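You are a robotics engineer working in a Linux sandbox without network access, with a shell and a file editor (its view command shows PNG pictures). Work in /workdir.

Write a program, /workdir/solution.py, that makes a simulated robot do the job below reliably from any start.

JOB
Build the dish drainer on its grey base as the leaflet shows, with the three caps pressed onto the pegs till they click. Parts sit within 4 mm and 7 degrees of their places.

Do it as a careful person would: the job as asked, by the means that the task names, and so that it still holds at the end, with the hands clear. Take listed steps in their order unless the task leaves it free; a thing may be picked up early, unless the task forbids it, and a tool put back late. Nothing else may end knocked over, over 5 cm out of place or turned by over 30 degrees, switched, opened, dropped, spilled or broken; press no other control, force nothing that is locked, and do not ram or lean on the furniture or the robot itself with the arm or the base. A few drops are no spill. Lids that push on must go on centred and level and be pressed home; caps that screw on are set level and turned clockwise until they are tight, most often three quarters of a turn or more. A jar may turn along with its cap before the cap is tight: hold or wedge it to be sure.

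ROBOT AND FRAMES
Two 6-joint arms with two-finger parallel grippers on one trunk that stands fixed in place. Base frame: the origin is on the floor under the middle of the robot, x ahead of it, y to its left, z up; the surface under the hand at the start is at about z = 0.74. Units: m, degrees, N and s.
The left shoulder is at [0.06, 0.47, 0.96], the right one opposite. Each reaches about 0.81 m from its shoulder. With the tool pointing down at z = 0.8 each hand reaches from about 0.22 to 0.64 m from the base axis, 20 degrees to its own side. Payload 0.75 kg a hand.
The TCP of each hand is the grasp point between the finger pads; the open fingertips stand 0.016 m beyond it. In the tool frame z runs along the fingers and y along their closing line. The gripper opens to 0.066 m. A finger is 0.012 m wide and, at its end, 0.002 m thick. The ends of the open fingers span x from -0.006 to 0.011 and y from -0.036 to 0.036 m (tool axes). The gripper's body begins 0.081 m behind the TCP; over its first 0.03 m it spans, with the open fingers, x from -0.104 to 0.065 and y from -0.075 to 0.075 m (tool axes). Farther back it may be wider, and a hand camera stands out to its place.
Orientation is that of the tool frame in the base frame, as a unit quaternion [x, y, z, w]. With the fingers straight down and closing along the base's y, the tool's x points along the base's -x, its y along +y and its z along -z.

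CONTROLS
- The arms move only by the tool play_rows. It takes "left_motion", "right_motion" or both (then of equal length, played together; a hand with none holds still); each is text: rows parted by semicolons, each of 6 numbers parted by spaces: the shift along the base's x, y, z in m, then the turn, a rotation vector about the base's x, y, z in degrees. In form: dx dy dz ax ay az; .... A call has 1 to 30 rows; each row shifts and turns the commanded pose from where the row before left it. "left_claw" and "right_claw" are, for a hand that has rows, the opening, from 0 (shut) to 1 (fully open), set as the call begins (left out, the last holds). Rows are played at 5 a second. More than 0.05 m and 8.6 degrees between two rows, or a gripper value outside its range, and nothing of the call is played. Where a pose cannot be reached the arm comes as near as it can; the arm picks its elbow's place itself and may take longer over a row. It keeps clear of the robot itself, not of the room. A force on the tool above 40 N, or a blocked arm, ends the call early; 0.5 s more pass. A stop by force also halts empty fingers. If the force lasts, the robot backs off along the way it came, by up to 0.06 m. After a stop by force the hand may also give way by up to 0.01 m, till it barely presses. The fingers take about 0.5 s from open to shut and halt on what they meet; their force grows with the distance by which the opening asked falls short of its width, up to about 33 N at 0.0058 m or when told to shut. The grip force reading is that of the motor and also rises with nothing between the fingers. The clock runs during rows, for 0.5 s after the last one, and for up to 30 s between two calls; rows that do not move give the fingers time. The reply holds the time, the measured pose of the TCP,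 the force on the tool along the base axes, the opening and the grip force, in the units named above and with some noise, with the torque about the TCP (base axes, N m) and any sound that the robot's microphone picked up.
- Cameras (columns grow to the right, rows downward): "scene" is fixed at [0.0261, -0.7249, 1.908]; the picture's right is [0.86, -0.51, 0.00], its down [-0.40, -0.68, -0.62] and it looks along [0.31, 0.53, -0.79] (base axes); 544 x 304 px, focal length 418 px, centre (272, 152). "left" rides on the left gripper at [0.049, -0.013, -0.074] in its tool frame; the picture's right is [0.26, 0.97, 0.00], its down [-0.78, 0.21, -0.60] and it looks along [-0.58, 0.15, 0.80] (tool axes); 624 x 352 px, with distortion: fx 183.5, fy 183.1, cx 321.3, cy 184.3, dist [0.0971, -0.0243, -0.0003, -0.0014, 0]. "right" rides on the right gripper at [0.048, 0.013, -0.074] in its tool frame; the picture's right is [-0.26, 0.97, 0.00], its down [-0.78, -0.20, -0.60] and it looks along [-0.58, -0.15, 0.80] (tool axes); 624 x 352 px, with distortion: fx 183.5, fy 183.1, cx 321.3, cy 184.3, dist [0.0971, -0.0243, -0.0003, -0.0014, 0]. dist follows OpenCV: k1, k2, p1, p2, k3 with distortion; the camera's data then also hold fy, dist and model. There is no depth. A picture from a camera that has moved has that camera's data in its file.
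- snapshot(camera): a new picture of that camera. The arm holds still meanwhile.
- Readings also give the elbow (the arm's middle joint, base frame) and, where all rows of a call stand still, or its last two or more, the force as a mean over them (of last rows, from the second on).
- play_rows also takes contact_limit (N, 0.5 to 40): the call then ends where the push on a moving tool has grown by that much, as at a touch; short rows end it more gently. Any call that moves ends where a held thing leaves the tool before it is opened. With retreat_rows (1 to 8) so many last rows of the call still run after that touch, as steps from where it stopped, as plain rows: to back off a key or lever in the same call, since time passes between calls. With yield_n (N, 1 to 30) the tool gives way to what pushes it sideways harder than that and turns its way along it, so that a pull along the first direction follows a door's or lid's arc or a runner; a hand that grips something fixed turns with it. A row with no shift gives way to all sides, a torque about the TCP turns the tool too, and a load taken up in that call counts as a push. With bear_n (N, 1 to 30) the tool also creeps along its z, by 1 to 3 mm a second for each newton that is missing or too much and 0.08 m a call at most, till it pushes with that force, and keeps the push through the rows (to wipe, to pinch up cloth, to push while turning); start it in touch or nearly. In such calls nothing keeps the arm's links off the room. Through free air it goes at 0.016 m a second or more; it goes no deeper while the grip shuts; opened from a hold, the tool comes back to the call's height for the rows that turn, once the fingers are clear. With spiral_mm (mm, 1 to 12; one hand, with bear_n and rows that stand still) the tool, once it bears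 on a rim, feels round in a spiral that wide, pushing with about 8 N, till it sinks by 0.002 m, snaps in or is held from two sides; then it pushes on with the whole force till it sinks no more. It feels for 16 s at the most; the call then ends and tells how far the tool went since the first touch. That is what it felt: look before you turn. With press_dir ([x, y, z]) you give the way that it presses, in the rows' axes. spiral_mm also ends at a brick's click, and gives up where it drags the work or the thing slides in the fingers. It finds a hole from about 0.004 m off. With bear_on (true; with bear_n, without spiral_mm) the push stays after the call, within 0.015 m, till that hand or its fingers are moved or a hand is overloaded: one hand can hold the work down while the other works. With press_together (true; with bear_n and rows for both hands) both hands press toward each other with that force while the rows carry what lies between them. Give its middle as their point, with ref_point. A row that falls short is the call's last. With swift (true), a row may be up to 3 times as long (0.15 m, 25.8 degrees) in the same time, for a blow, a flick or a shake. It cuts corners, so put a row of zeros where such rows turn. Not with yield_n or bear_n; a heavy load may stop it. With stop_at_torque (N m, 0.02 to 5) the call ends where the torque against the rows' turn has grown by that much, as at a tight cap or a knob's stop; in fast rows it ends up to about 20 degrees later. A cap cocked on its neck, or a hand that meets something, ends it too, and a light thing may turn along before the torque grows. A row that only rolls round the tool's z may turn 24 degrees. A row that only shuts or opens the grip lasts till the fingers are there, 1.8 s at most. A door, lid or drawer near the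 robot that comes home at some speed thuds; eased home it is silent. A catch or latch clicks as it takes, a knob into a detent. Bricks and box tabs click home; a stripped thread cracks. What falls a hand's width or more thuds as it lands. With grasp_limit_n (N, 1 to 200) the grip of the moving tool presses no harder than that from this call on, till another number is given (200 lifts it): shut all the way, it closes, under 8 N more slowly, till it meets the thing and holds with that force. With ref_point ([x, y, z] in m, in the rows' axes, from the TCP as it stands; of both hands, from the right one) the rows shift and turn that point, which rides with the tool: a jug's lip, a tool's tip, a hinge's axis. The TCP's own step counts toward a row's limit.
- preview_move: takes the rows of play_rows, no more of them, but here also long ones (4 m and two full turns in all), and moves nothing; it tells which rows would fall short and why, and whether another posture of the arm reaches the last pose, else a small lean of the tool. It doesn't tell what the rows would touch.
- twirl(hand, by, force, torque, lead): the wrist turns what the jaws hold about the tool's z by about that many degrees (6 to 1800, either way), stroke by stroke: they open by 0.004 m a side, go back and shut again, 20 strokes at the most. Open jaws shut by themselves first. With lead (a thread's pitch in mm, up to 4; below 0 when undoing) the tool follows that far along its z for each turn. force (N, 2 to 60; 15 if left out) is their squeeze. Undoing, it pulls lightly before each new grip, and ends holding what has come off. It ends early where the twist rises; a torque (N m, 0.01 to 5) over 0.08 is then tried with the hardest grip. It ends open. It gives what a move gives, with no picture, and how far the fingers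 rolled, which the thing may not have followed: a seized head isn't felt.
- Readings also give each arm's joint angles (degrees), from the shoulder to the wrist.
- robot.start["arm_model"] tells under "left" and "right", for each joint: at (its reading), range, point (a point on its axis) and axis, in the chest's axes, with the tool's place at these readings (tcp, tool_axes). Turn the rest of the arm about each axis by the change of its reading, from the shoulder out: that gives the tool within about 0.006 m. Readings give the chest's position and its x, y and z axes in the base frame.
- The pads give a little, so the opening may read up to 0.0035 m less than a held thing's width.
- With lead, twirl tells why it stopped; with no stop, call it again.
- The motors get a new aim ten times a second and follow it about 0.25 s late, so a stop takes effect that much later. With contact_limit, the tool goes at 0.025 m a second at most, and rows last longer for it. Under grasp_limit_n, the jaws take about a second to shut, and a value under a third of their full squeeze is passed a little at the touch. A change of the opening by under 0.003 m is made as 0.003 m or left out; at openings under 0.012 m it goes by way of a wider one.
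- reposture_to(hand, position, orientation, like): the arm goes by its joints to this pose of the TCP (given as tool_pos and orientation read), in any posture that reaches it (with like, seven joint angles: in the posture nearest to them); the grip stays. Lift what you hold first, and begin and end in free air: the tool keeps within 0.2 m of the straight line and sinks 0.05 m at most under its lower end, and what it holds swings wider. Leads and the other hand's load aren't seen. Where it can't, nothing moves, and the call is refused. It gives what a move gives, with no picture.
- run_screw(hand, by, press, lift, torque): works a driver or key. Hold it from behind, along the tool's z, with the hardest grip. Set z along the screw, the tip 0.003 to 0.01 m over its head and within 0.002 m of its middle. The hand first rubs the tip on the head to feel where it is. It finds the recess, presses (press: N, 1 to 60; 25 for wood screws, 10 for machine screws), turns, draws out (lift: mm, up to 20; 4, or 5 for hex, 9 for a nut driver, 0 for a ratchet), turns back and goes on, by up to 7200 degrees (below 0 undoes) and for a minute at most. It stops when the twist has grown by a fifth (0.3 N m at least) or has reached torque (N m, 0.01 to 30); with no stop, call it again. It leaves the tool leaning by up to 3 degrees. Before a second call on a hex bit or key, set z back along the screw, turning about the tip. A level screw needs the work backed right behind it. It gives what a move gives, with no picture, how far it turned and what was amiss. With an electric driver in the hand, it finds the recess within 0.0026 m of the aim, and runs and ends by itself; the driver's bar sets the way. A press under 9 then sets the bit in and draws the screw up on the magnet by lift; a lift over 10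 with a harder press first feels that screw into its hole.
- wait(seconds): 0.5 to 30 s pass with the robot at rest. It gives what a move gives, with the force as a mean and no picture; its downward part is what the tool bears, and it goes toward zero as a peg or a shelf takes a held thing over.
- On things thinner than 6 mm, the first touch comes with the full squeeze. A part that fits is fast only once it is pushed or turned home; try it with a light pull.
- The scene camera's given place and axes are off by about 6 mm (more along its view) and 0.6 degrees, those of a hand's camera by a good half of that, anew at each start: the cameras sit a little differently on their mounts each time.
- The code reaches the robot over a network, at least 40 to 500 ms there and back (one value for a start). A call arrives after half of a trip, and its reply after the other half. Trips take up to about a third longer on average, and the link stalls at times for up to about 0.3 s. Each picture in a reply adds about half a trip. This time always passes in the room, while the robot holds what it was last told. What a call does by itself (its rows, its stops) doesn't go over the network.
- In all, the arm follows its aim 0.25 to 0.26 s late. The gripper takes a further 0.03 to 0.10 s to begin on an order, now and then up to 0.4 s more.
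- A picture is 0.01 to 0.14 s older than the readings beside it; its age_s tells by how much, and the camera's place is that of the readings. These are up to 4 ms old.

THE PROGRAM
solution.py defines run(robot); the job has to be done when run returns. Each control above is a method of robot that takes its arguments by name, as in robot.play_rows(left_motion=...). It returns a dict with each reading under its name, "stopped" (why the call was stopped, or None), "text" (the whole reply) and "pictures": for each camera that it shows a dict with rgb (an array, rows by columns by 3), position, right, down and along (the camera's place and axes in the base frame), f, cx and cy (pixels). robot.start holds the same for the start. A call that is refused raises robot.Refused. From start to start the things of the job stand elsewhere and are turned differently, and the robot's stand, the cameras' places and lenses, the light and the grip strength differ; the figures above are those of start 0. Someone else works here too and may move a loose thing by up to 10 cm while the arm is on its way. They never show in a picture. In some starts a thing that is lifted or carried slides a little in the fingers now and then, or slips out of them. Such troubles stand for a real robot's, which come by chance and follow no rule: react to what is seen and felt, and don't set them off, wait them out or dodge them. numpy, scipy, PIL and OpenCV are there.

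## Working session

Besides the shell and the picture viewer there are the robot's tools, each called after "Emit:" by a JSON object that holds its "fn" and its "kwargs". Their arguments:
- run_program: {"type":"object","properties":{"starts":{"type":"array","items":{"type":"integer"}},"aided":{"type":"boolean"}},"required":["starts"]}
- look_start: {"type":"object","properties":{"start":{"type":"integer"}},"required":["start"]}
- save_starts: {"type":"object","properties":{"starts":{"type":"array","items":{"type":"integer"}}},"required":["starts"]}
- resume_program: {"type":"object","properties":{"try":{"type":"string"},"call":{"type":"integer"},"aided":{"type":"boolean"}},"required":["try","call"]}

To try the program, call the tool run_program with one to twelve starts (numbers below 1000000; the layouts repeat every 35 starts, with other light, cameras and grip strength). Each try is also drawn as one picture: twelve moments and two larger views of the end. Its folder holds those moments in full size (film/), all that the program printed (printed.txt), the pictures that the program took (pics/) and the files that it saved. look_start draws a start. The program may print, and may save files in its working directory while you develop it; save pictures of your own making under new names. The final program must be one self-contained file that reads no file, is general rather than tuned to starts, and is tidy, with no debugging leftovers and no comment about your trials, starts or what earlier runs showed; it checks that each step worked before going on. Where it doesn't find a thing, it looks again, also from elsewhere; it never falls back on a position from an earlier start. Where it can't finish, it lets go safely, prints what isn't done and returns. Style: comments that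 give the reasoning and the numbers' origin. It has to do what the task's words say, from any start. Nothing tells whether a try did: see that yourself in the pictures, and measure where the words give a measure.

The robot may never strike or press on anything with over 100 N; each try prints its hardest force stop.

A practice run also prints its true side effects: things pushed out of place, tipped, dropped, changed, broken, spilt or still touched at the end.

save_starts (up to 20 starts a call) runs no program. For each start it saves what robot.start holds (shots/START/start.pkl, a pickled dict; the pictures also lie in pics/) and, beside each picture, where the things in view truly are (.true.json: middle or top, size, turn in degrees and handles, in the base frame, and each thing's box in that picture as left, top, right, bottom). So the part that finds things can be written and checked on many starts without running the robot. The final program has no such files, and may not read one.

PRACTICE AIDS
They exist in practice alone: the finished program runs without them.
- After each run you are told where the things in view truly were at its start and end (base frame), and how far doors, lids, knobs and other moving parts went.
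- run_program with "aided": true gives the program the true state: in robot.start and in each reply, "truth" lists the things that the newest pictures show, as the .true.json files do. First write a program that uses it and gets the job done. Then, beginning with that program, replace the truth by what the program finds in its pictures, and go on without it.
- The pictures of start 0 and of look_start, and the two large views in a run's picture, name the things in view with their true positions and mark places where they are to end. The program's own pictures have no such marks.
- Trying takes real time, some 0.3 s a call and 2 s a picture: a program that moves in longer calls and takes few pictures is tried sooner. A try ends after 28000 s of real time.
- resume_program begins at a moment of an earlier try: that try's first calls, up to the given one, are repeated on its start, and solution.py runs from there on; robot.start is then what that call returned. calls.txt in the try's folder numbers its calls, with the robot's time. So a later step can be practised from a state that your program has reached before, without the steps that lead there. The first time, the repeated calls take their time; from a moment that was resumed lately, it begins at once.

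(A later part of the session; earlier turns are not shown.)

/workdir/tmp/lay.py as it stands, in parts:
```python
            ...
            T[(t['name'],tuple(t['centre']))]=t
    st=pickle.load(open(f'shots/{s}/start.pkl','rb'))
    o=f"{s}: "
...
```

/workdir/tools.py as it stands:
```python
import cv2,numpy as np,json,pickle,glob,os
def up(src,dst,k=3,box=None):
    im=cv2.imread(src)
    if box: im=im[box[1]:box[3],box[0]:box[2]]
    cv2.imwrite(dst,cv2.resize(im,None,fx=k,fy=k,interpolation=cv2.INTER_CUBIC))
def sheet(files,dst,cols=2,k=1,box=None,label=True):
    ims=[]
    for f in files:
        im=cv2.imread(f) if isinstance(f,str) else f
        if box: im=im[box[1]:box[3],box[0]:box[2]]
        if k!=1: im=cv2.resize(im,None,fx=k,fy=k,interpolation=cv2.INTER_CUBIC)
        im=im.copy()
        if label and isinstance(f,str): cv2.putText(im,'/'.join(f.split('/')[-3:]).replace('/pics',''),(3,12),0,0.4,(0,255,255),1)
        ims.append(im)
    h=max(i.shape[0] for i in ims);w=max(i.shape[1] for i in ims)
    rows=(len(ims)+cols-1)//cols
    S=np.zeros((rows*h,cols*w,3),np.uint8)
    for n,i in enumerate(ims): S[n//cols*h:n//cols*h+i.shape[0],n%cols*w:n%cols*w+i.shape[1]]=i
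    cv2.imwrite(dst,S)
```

View /workdir/tmp/a.png

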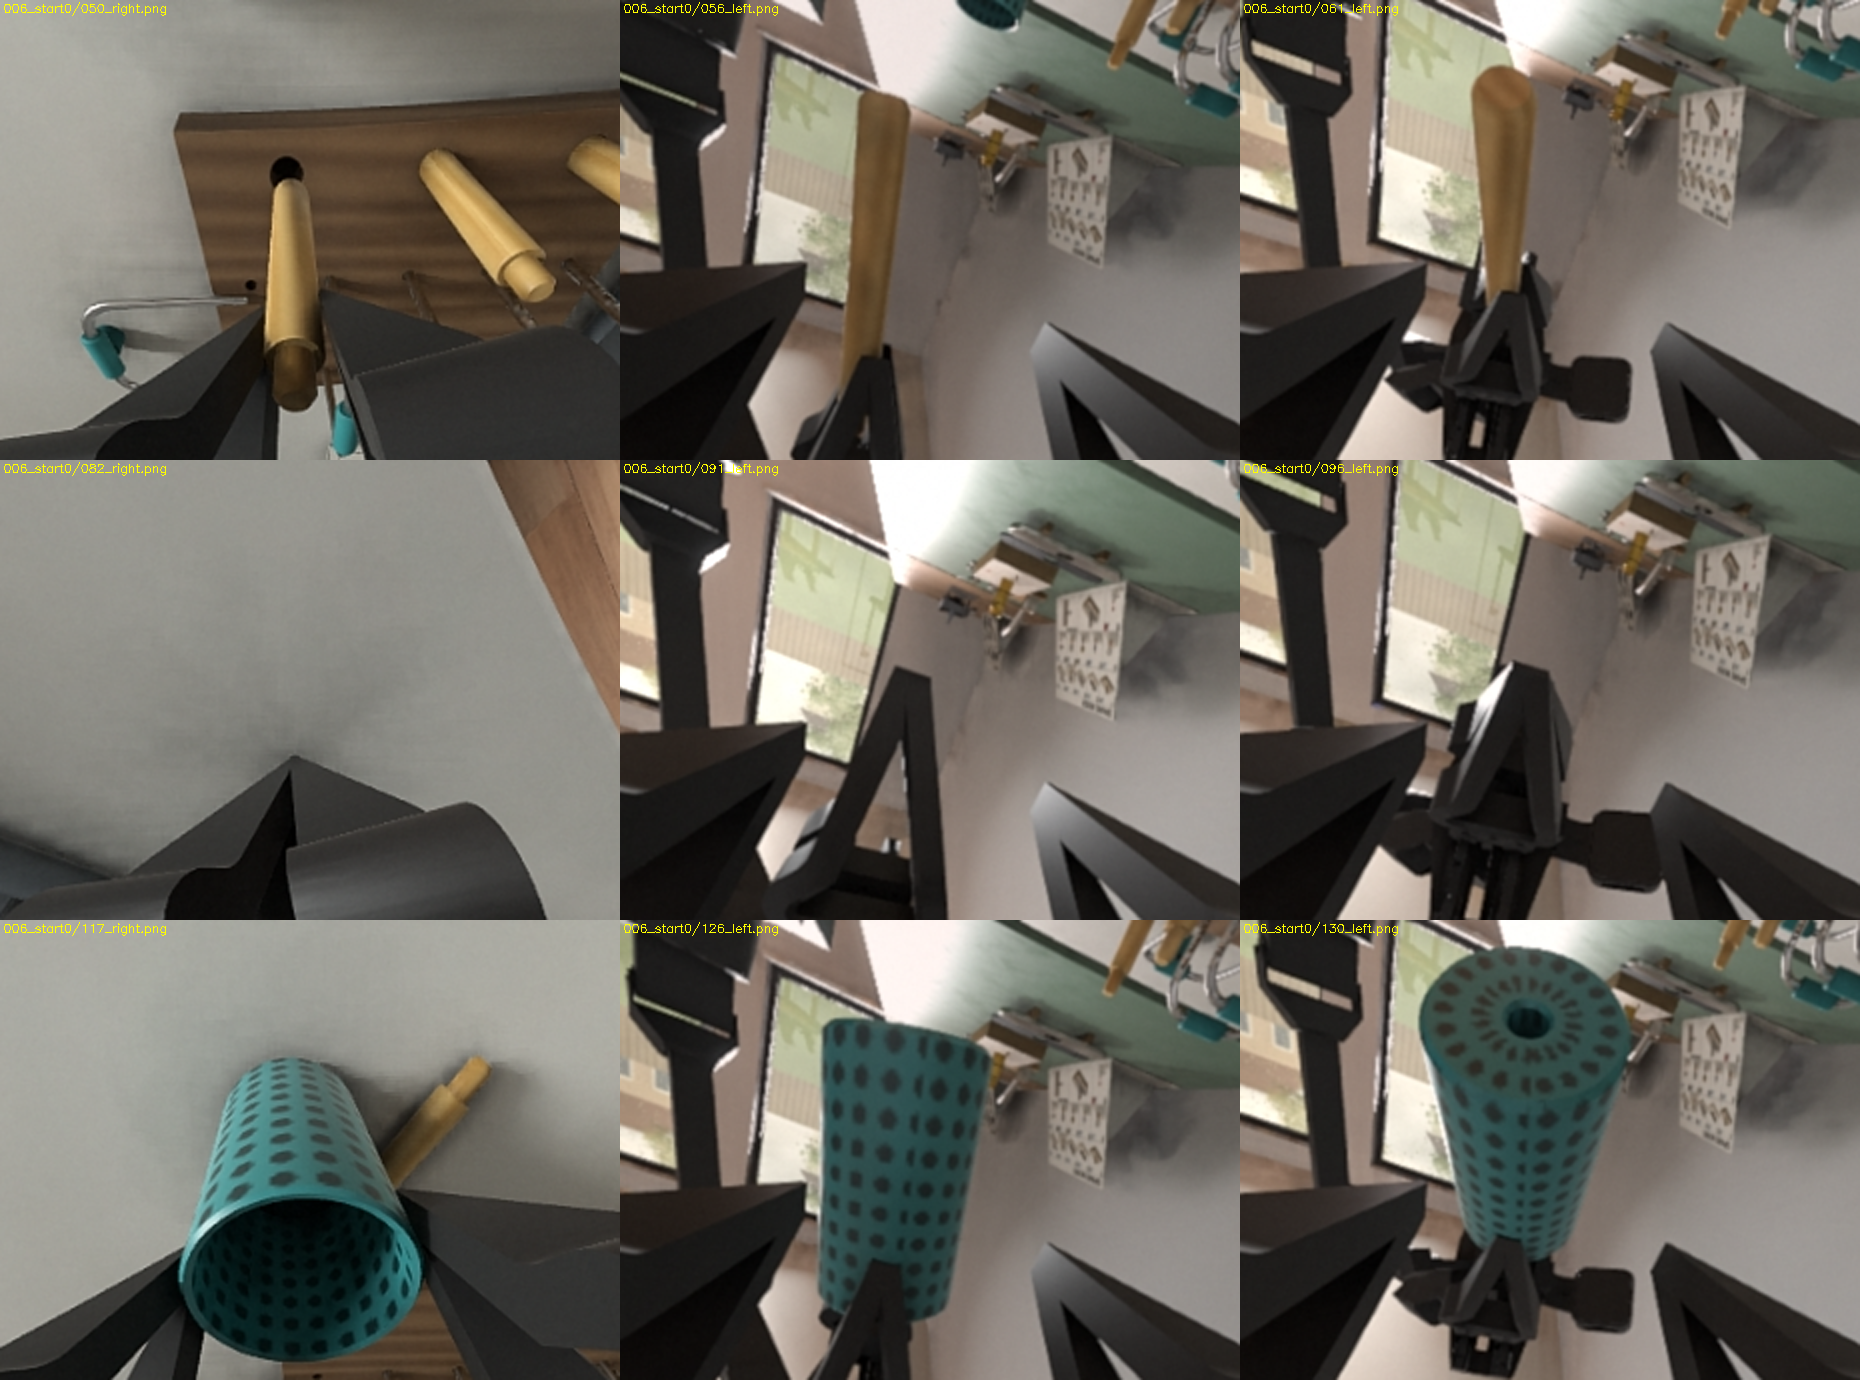

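View /workdir/tmp/b.png

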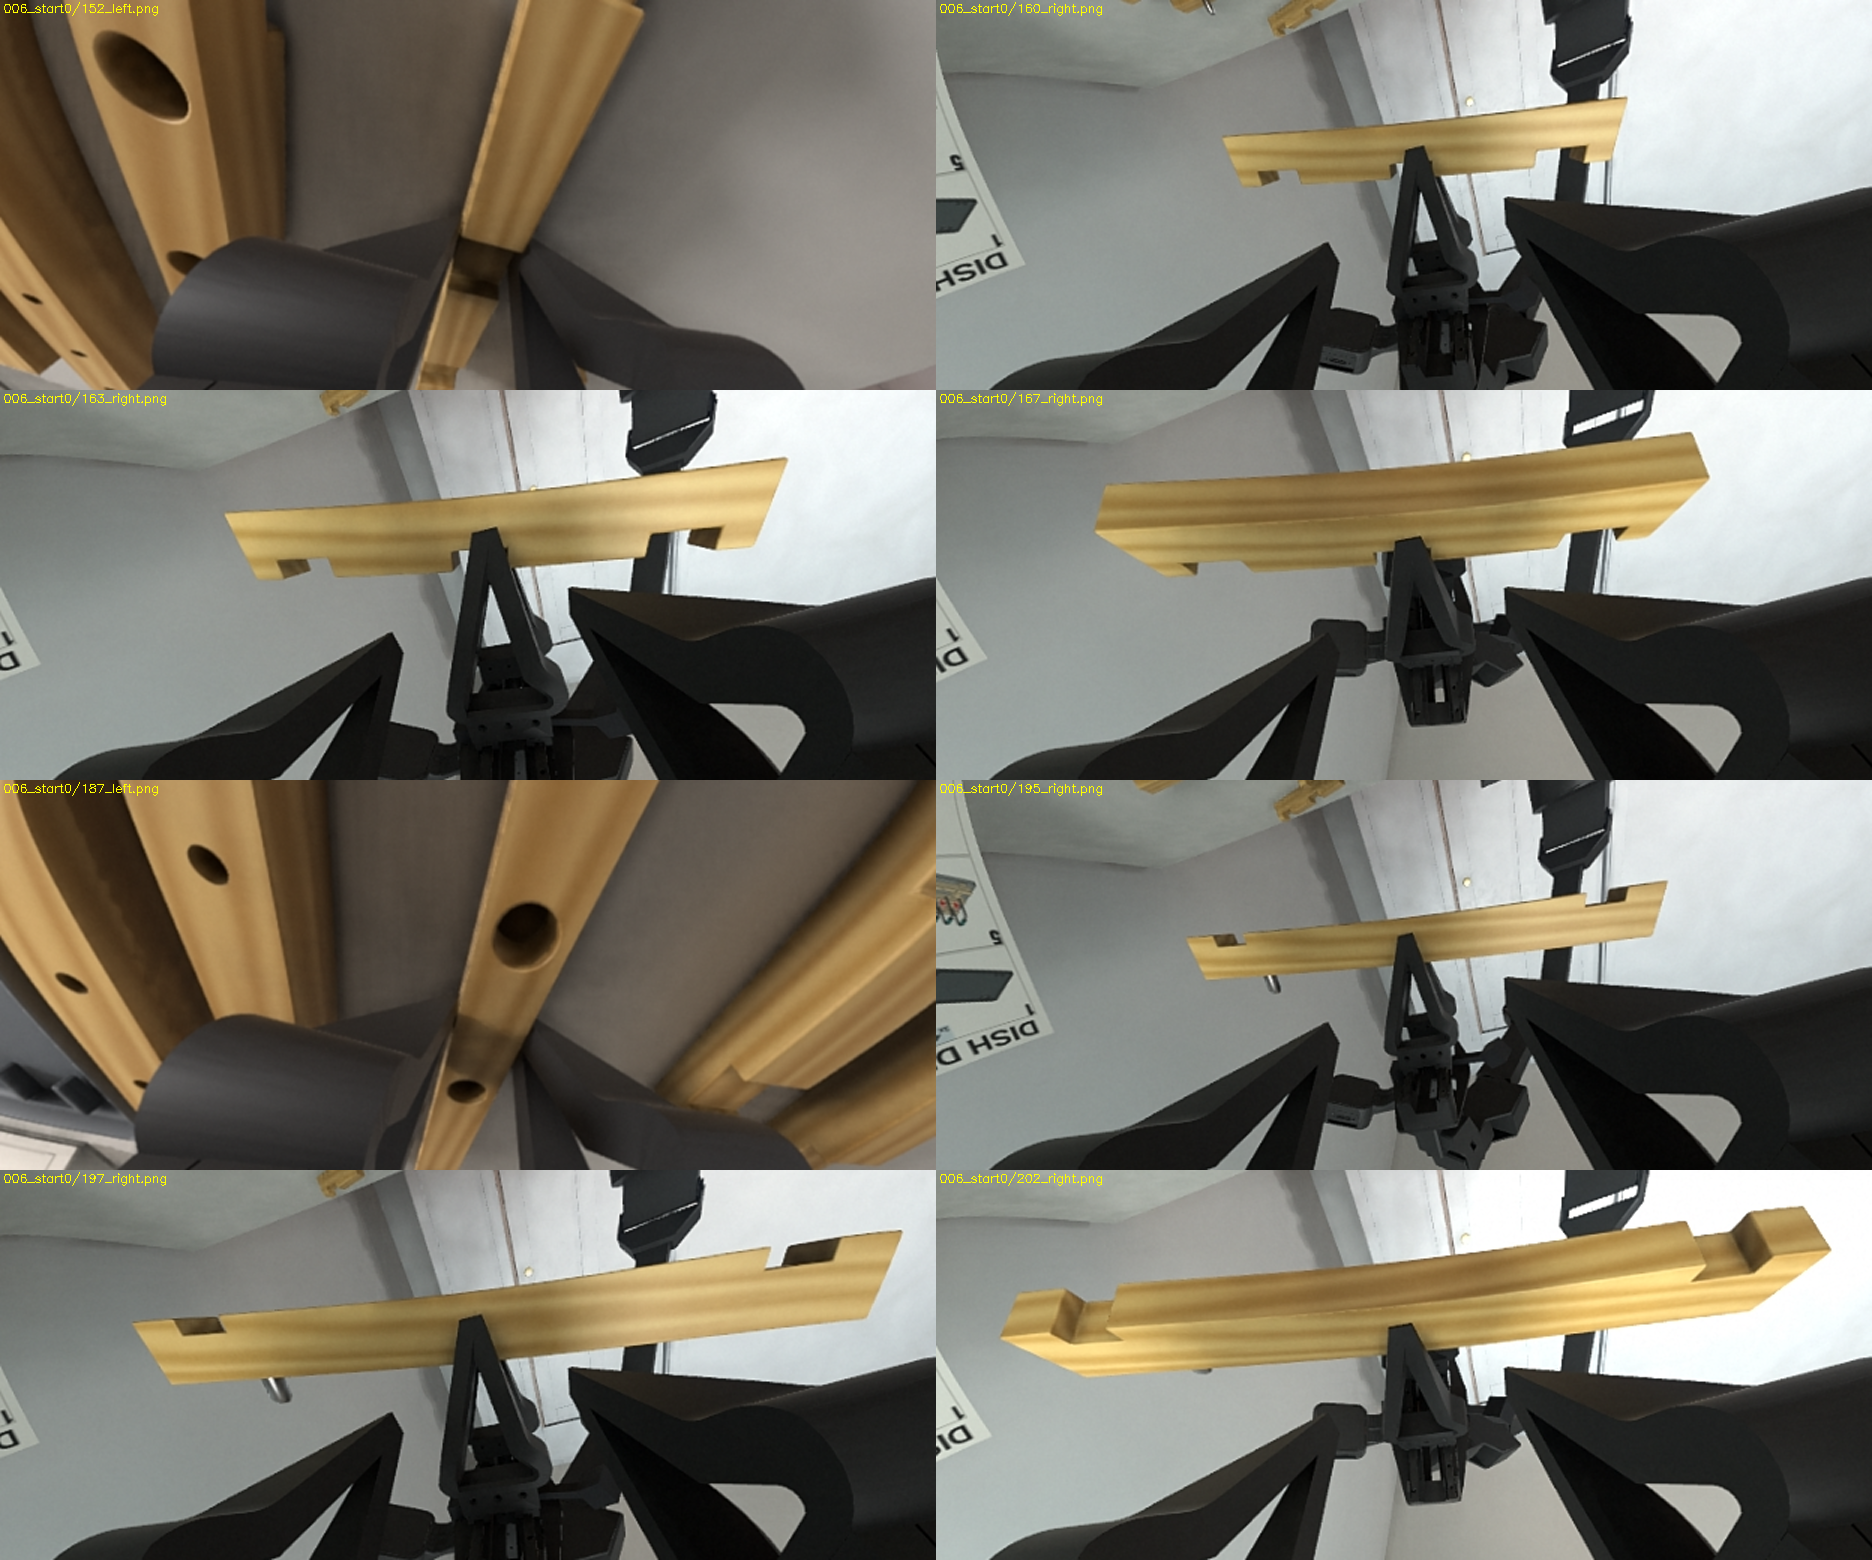

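```bash
cd /workdir; python3 -c "
from tools import *
P='runs/006_start0/pics/'
sheet([P+n+'.png' for n in '077_right 080_right 085_right'.split()]+['shots/%d/pics/000_%s.png'%(i,c) for i,c in ((2,'left'),(4,'left'),(5,'left'),(7,'right'),(9,'left'),(10,'right'),(11,'left'),(12,'left'),(13,'left'),(16,'right'),(18,'left'),(21,'left'),(24,'right'),(31,'left'),(32,'left'))],'tmp/a.png',3)
"; grep -n -A8 "0.333 0.034 0.93" runs/006_start0/printed.txt | head -12 | cut -c1-150
```

```text
62:go right [0.333 0.034 0.93 ] err mm [ 1.1 -4.1 -2.3] deg [-0.6  0.3 -0.3] F [-7.5, -12.3, -2.6] gap 0.0396 0.0 t 73.8 
63-go right [0.333 0.034 0.821] err mm [ 2.6 -1.8  4.8] deg [-0.  -0.1 -0.3] F [1.8, 1.6, 3.2] gap 0.0396 0.0 t 75.2 
64-snap right 64
65-go right [0.333 0.034 0.761] err mm [ 1.9 -2.7  1.5] deg [-0.  -0.1 -0.3] F [0.9, 1.5, 2.0] gap 0.0396 0.1 t 77.0 
66-go right [0.3315 0.0362 0.7598] err mm [ 2.7 -5.6 -0.5] deg [-0.3  0.2 -0.3] F [-1.2, -3.1, 2.5] gap 0.0396 0.0 t 78.0 
67-snap right 67
68-go right [0.3315 0.0362 0.7598] err mm [ 1.4 -6.7 -3. ] deg [-0.7  0.4 -0.2] F [-5.9, -10.2, 2.8] gap 0.0 25.9 t 79.7 
69-snap right 69
70-go right [0.3315 0.0362 0.8098] err mm [ -0.6 -10.5 -18.8] deg [-2.2  1.2 -0.2] F [-0.4, -1.3, -4.5] gap 0.0 26.0 t 81.8 
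--
89:go right [0.333 0.034 0.93 ] err mm [ -0.1  -2.7 -18.5] deg [-2.2  1.2 -0.1] F [-1.2, -1.1, -3.9] gap 0.0399 0.0 t 108.0 
90-snap right 90
```

View /workdir/tmp/a.png

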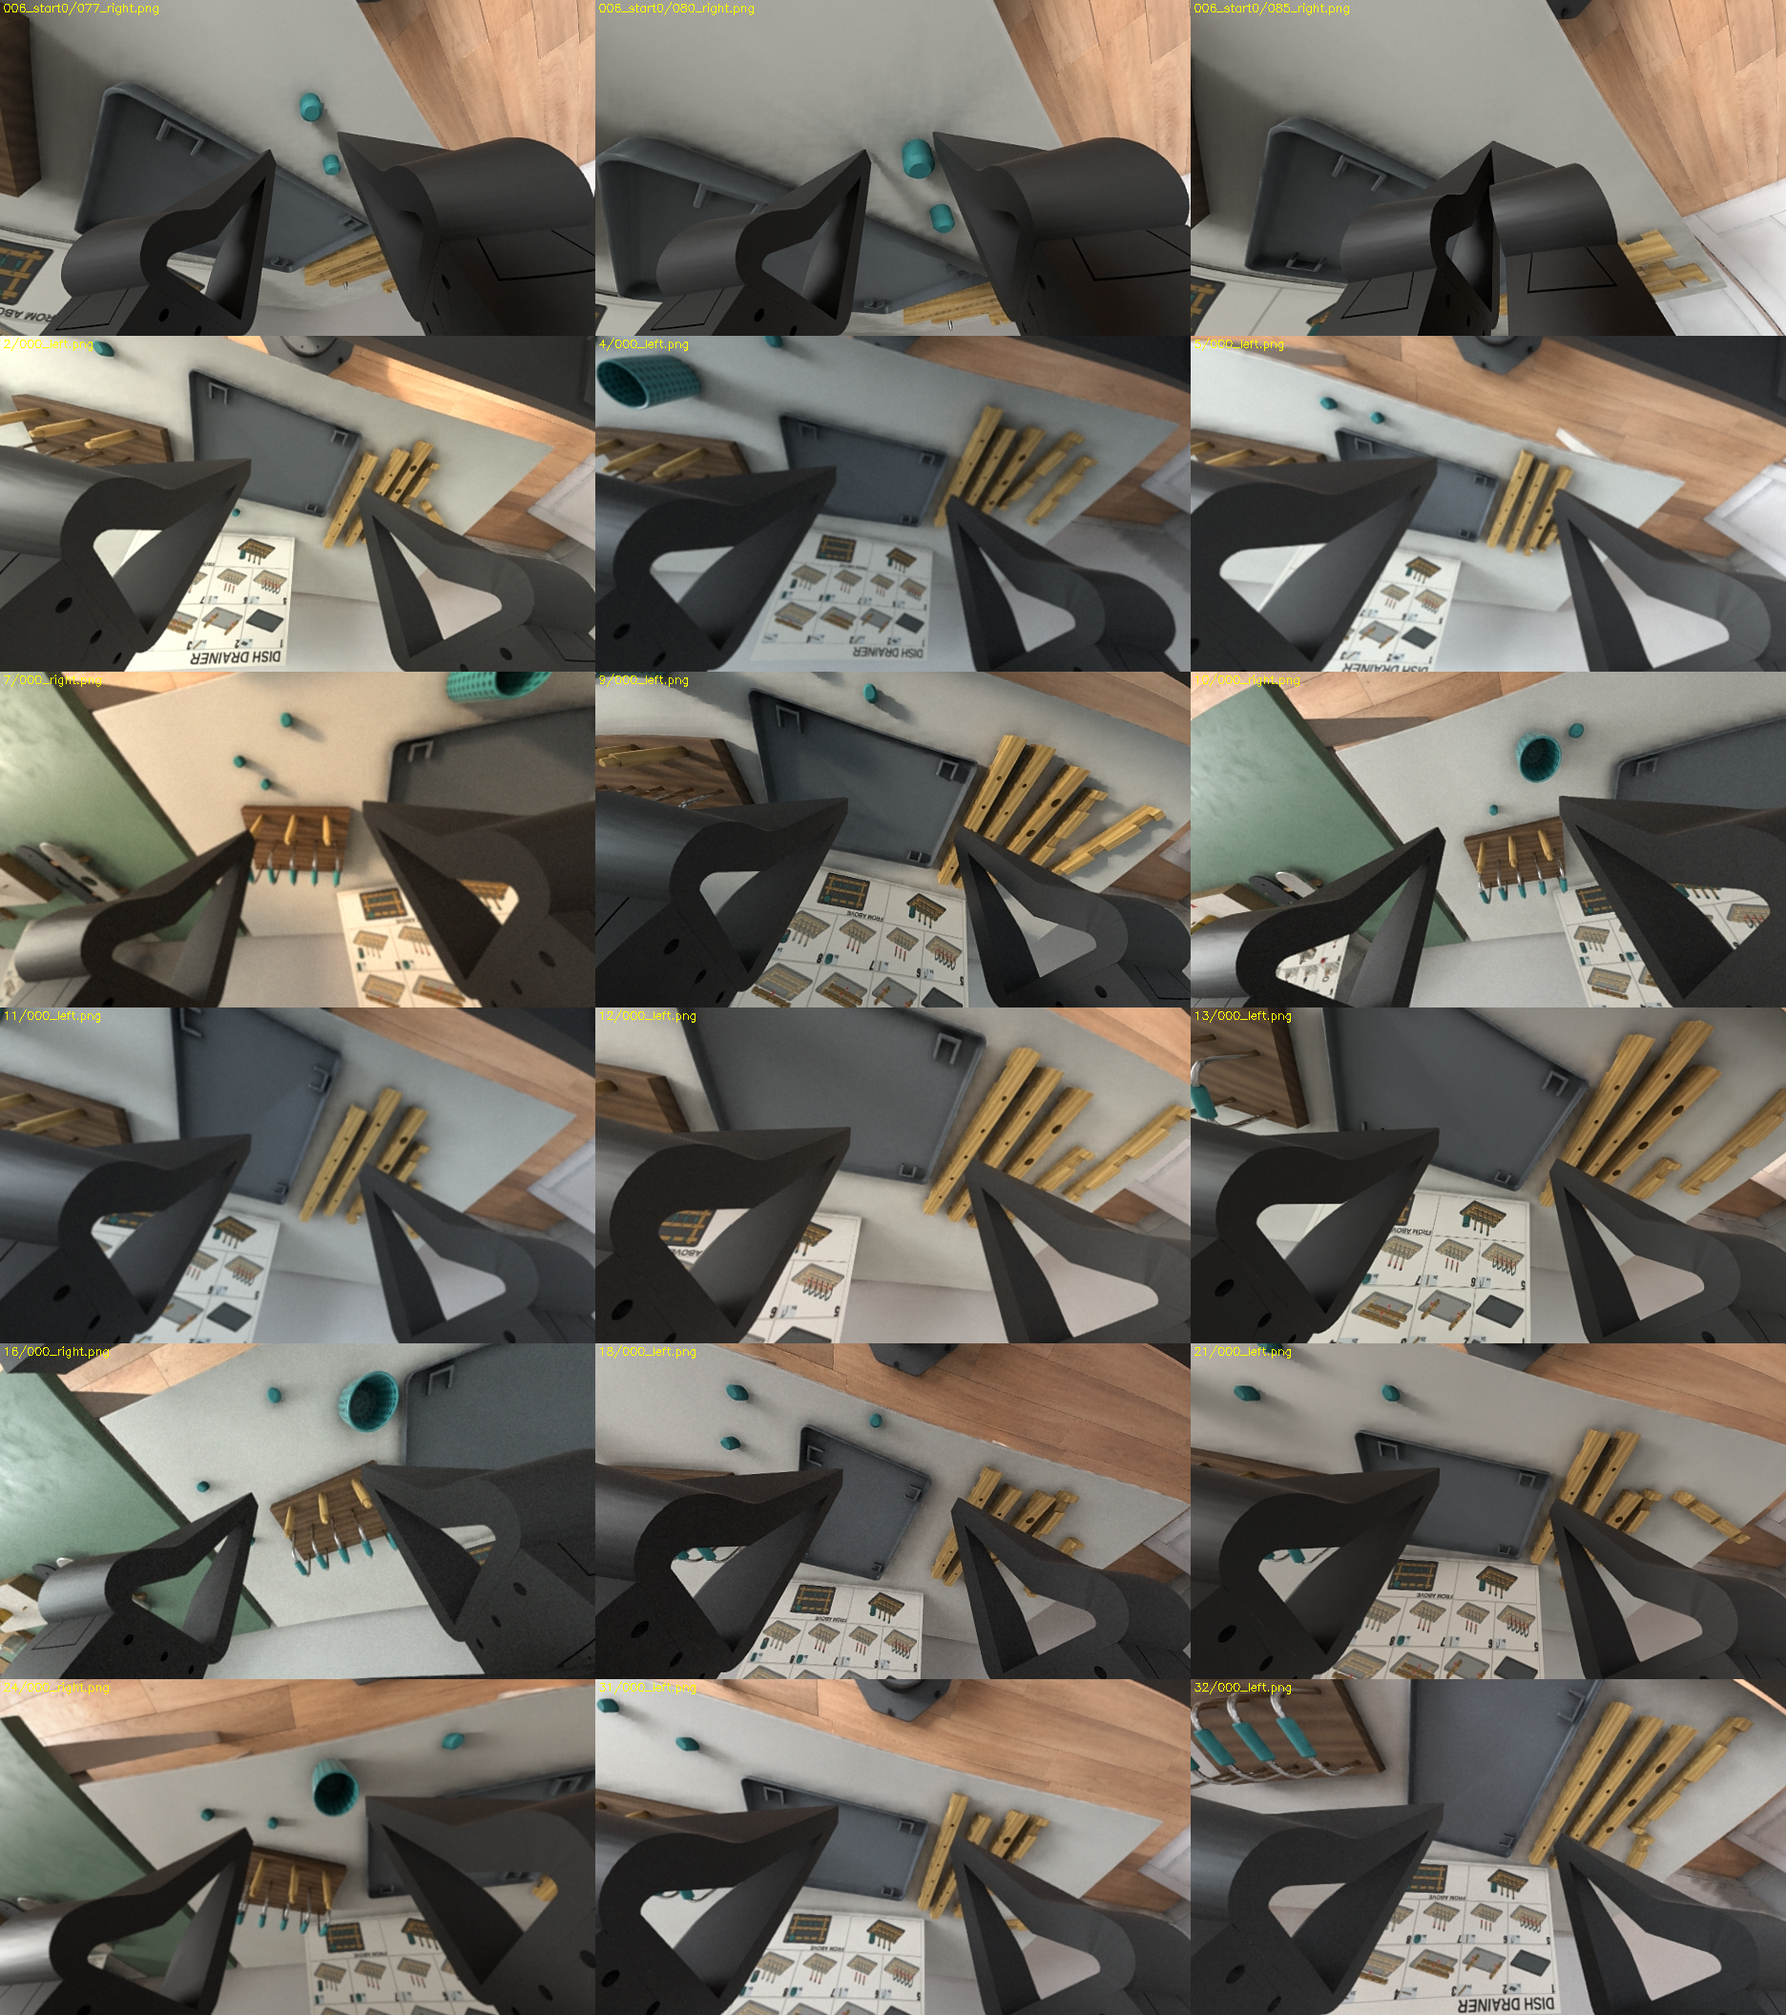

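```bash
cd /workdir; cat >> tools.py <<'E'
def grid(f,k=3,box=(0,0,624,352),gam=1.0,step=20):
    im=cv2.imread(f) if isinstance(f,str) else f
    im=(255*(im/255.)**gam).astype(np.uint8)[box[1]:box[3],box[0]:box[2]]
    im=cv2.resize(im,None,fx=k,fy=k,interpolation=cv2.INTER_CUBIC)
    for x in range(-(-box[0]//step)*step,box[2],step):
        X=int((x-box[0]+.5)*k); cv2.putText(im,str(x),(X-12,10),0,.35,(0,255,255),1)
        for y in range(-(-box[1]//step)*step,box[3],step):
            Y=int((y-box[1]+.5)*k); cv2.circle(im,(X,Y),1,(0,0,255),-1); cv2.putText(im,str(y),(0,Y+4),0,.35,(0,255,255),1)
    return im
E
python3 -c "
from tools import *
P='runs/005_start0/pics/'
cv2.imwrite('tmp/a.png',np.vstack([grid(P+n+'.png',2.5,(0,110,624,352),.6) for n in ('023_left','027_left')]))
"
```

```text
(no output)
```

View /workdir/tmp/a.png

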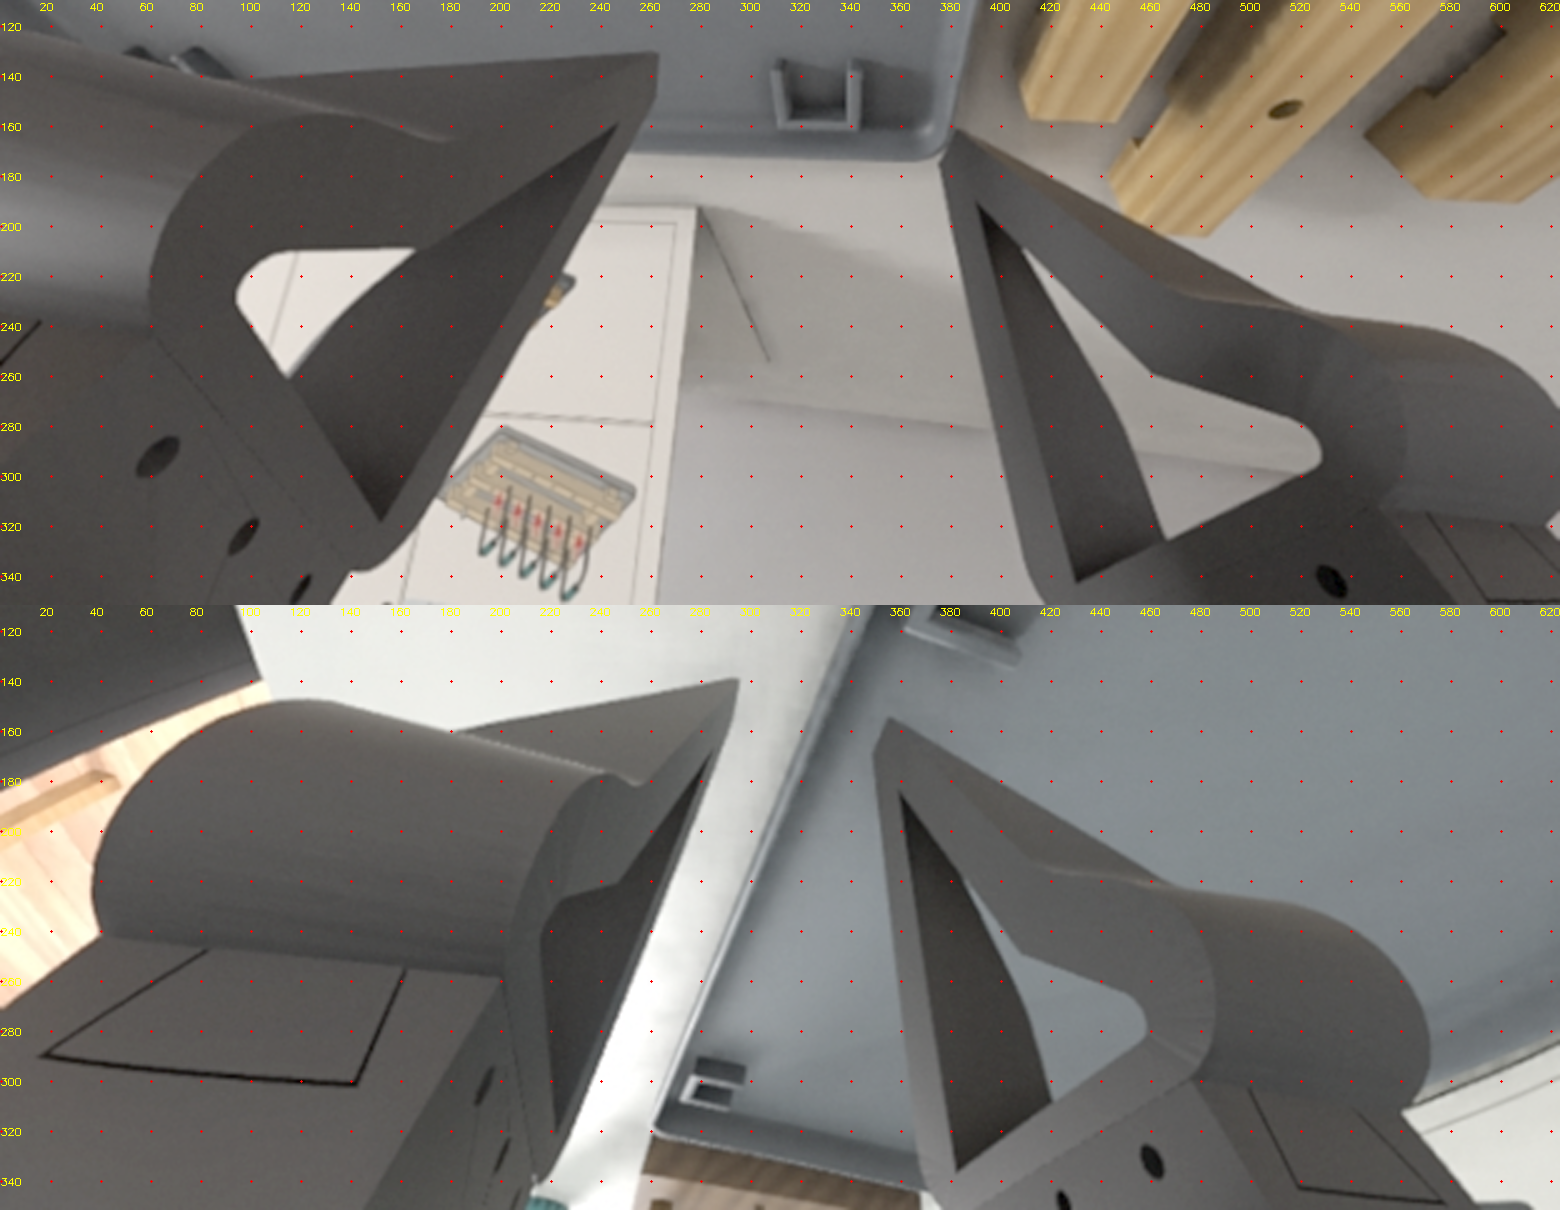

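```bash
cd /workdir; cat > tmp/fing.py <<'E'
import numpy as np,pickle,cv2
from scipy.optimize import least_squares
from scipy.spatial.transform import Rotation as Rot
K=np.array([[183.5,0,321.3],[0,183.1,184.3],[0,0,1]]);D=np.array([0.0971,-0.0243,-0.0003,-0.0014,0])
r=np.array([.2561,.9666,0]);a=np.array([-.5773,.153,.802]);R=np.c_[r,np.cross(a,r),a];c=np.array([.0486,-.0128,-.074])
obs={'A':[(262.5,131),(383,161.5),(295,139.5),(355.5,154.5)],'B':[(262,147),(376,174),(293,153),(349.5,169)],'C':[(153,317),(430,342),(222,322),(382.5,336)],
'D':[(60,241),(556,305),(201,258),(479,298)],'E':[None,(617,320),(40,242),(561,312)],'F':[(180,166),(465,226),(256,182),(410,214)],'H':[(246,159),(391,191),(284,170),(360,185)]}
S=[(-1,.066),(1,.066),(-1,.033),(1,.033)]
def pr(P,dy): return cv2.projectPoints(((P-c-[0,dy,0])@R)[None],np.zeros(3),np.zeros(3),K,D)[0].ravel()
def res(x):
    o=[]
    for i,(k,v) in enumerate(obs.items()):
        p=x[1+3*i:4+3*i]
        for (s,g),uv in zip(S,v):
            if uv: o+=list(pr(np.array([p[0],s*(g/2+p[1]),p[2]]),x[0])-uv)
    return o
s=least_squares(res,np.r_[0,np.tile([.005,0,-.01],7)],x_scale=.001)
print(s.x[0]*1000,dict(zip(obs,(s.x[1:].reshape(-1,3)*1000).round(1).tolist())),np.round(s.fun,1))
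for st in range(0,35,3):
    p=pickle.load(open(f'shots/{st}/start.pkl','rb'))['pictures']
    print(st,[(p[h]['f'],p[h]['cx'],p[h]['cy'],p[h]['dist'][0]) for h in('left','right')],p['scene']['f'])
E
python3 tmp/fing.py
```

```text
-0.6975794691693387 {'A': [7.5, 0.3, 17.2], 'B': [-1.1, 0.0, 16.9], 'C': [-17.9, 7.2, -53.9], 'D': [19.4, 7.5, -57.6], 'E': [18.3, 26.7, -57.5], 'F': [17.0, 6.2, -35.2], 'H': [1.2, 2.0, -2.0]} [-0.2  0.2  0.1 -0.4  0.   0.1 -0.2 -0.  -0.3  0.   0.1 -0.3 -0.2  1.4
 -0.  -1.3 -0.7  0.9  0.  -0.2  0.3 -0.6 -0.5 -0.5 -0.9 -0.3 -1.2  4.1
  0.8 -1.9 -0.1 -1.4  0.9 -0.8 -0.2  0.1 -1.1  0.4  1.8  1.5 -0.5 -1.2
 -0.7  0.   3.2  0.1  0.   1.   0.1  0.7  0.1 -1.6 -0.2 -0. ]
0 [(183.5, 321.3, 184.3, np.float64(0.0971)), (183.5, 321.3, 184.3, np.float64(0.0971))] 417.6
3 [(183.5, 321.3, 184.3, np.float64(0.0971)), (183.5, 321.3, 184.3, np.float64(0.0971))] 281.9
6 [(183.5, 321.3, 184.3, np.float64(0.0971)), (183.5, 321.3, 184.3, np.float64(0.0971))] 369.6
9 [(183.5, 321.3, 184.3, np.float64(0.0971)), (183.5, 321.3, 184.3, np.float64(0.0971))] 417.6
12 [(183.5, 321.3, 184.3, np.float64(0.0971)), (183.5, 321.3, 184.3, np.float64(0.0971))] 370.0
15 [(183.5, 321.3, 184.3, np.float64(0.0971)), (183.5, 321.3, 184.3, np.float64(0.0971))] 321.6
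18 [(183.5, 321.3, 184.3, np.float64(0.0971)), (183.5, 321.3, 184.3, np.float64(0.0971))] 417.6
21 [(183.5, 321.3, 184.3, np.float64(0.0971)), (183.5, 321.3, 184.3, np.float64(0.0971))] 417.6
24 [(183.5, 321.3, 184.3, np.float64(0.0971)), (183.5, 321.3, 184.3, np.float64(0.0971))] 417.6
27 [(183.5, 321.3, 184.3, np.float64(0.0971)), (183.5, 321.3, 184.3, np.float64(0.0971))] 417.6
30 [(183.5, 321.3, 184.3, np.float64(0.0971)), (183.5, 321.3, 184.3, np.float64(0.0971))] 417.6
33 [(183.5, 321.3, 184.3, np.float64(0.0971)), (183.5, 321.3, 184.3, np.float64(0.0971))] 417.6
```

```bash
mkdir -p /workdir/src; cd /workdir; cat > src/a_geom.py <<'E'
import itertools

import cv2
import numpy as np
from scipy import ndimage
from scipy.spatial import ConvexHull
from scipy.spatial.transform import Rotation

MM = 0.001
DEG = np.pi / 180
UP = np.array([0.0, 0.0, 1.0])
HANDS = ("left", "right")


# ----------------------------------------------------------------------------
# Poses are 4 x 4 matrices; a twist is (shift, rotation vector).
# ----------------------------------------------------------------------------
def pose(R=None, t=(0, 0, 0)):
    T = np.eye(4)
    if R is not None:
        T[:3, :3] = R
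    T[:3, 3] = t
    return T


def shift(x=0.0, y=0.0, z=0.0):
    return pose(None, (x, y, z))


def rot(vector):
    return cv2.Rodrigues(np.asarray(vector, float))[0]


def rotvec(R):
    return Rotation.from_matrix(R[:3, :3]).as_rotvec()


def flat(x, y, yaw, z=0.0):
    """A level pose."""
    return pose(rot([0, 0, yaw]), (x, y, z))


def yaw_of(T):
    return np.arctan2(T[1, 0], T[0, 0])


def inv(T):
    return pose(T[:3, :3].T, -T[:3, :3].T @ T[:3, 3])


def twist(xi):
    return pose(rot(xi[3:]), xi[:3])


def untwist(T):
    return np.r_[T[:3, 3], rotvec(T)]


def apply(T, points):
    return np.asarray(points, float) @ T[:3, :3].T + T[:3, 3]


def unit(v):
    return v / (np.linalg.norm(v, axis=-1, keepdims=True) + 1e-12)


def wrap(angle, period=2 * np.pi):
    return (angle + period / 2) % period - period / 2


def heading(angle):
    return np.array([np.cos(angle), np.sin(angle), 0.0])
E
cat > tmp/col.py <<'E'
import cv2,numpy as np,json,pickle
# colour statistics from the true boxes of the start pictures
out=[]
for s in range(35):
    st=pickle.load(open(f'shots/{s}/start.pkl','rb'))
    for c in('left','right'):
        im=st['pictures'][c]['rgb'].astype(float)
        L=np.log(cv2.GaussianBlur(im,(0,0),.8)+6)
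        a=L[...,0]-L[...,2]; b=L[...,1]-(L[...,0]+L[...,2])/2; v=L.mean(2)
        top=np.zeros(a.shape,bool); top[:135]=1
        m=top&(abs(a)<.35)&(abs(b)<.06)&(v>np.log(110))
        if m.sum()<500: continue
        a0,b0,v0=np.median(a[m]),np.median(b[m]),np.median(v[m])
        out.append(np.c_[(a-a0)[top],(b-b0)[top],(v-v0)[top]]); print('%.2f %.2f %d'%(a0,b0,np.exp(v0)),end=' | ')
X=np.vstack(out)
def H(x,y,xr,yr):
    h=np.histogram2d(y,x,(450,750),(yr,xr))[0][::-1]; h=np.log1p(h); im=cv2.applyColorMap((h/h.max()*255).astype(np.uint8),cv2.COLORMAP_TURBO)
    for t in np.arange(-2,2.01,.25):
        u=int((t-xr[0])/(xr[1]-xr[0])*750); cv2.line(im,(u,440),(u,450),(255,255,255)); cv2.putText(im,'%.2f'%t,(u-15,435),0,.35,(255,255,255))
    for t in np.arange(-3,2.01,.1 if yr[1]-yr[0]<2 else .5):
        u=449-int((t-yr[0])/(yr[1]-yr[0])*450); cv2.putText(im,'%.1f'%t,(0,u+3),0,.35,(255,255,255))
    return im
cv2.imwrite('tmp/a.png',np.hstack([H(X[:,0],X[:,1],(-1.5,1.5),(-.2,.7)),H(X[:,0],X[:,2],(-1.5,1.5),(-3,.7))]))
E
python3 tmp/col.py
```

```text
0.08 0.00 153 | 0.06 0.02 161 | 0.06 0.02 152 | 0.05 0.02 144 | 0.10 0.04 177 | 0.11 0.04 165 | -0.01 0.02 151 | 0.01 0.02 178 | -0.04 0.03 135 | -0.03 -0.00 139 | -0.00 0.02 197 | 0.02 0.03 215 | 0.06 0.01 162 | 0.27 0.01 188 | 0.13 0.05 204 | 0.29 0.03 194 | 0.16 0.05 155 | 0.17 0.05 181 | 0.08 0.03 154 | 0.12 0.01 161 | 0.05 0.02 181 | 0.06 0.02 171 | -0.04 0.02 153 | -0.00 0.02 172 | 0.09 0.02 163 | 0.07 0.03 197 | 0.10 0.02 133 | 0.13 0.03 175 | 0.04 0.02 161 | 0.10 0.02 158 | 0.10 0.03 180 | 0.07 0.03 197 | 0.11 0.02 162 | 0.02 0.03 187 | 0.13 0.05 148 | 0.20 0.03 150 | 0.06 0.01 164 | 0.13 0.01 146 | 0.19 0.02 154 | 0.30 -0.00 144 | 0.04 0.01 169 | 0.00 0.02 162 | 0.09 0.01 150 | 0.03 0.02 161 | -0.02 0.02 144 |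 0.02 0.02 171 | 0.10 -0.00 172 | 0.15 -0.03 179 | 0.12 0.02 151 | 0.11 0.02 151 | 0.14 0.02 148 | 0.15 0.02 171 | 0.15 0.03 180 | 0.11 0.02 220 | 0.08 0.02 161 | 0.16 0.02 160 | 0.09 0.05 145 | 0.05 0.05 140 | 0.13 0.02 154 | 0.13 0.03 126 | 0.06 0.01 167 | 0.05 0.02 191 | 0.03 0.01 188 | 0.06 -0.00 201 | 0.07 -0.00 143 | 0.11 -0.02 192 | 0.17 0.01 207 | 0.13 0.03 172 | 0.02 0.02 139 | 0.04 0.01 158 | 
```

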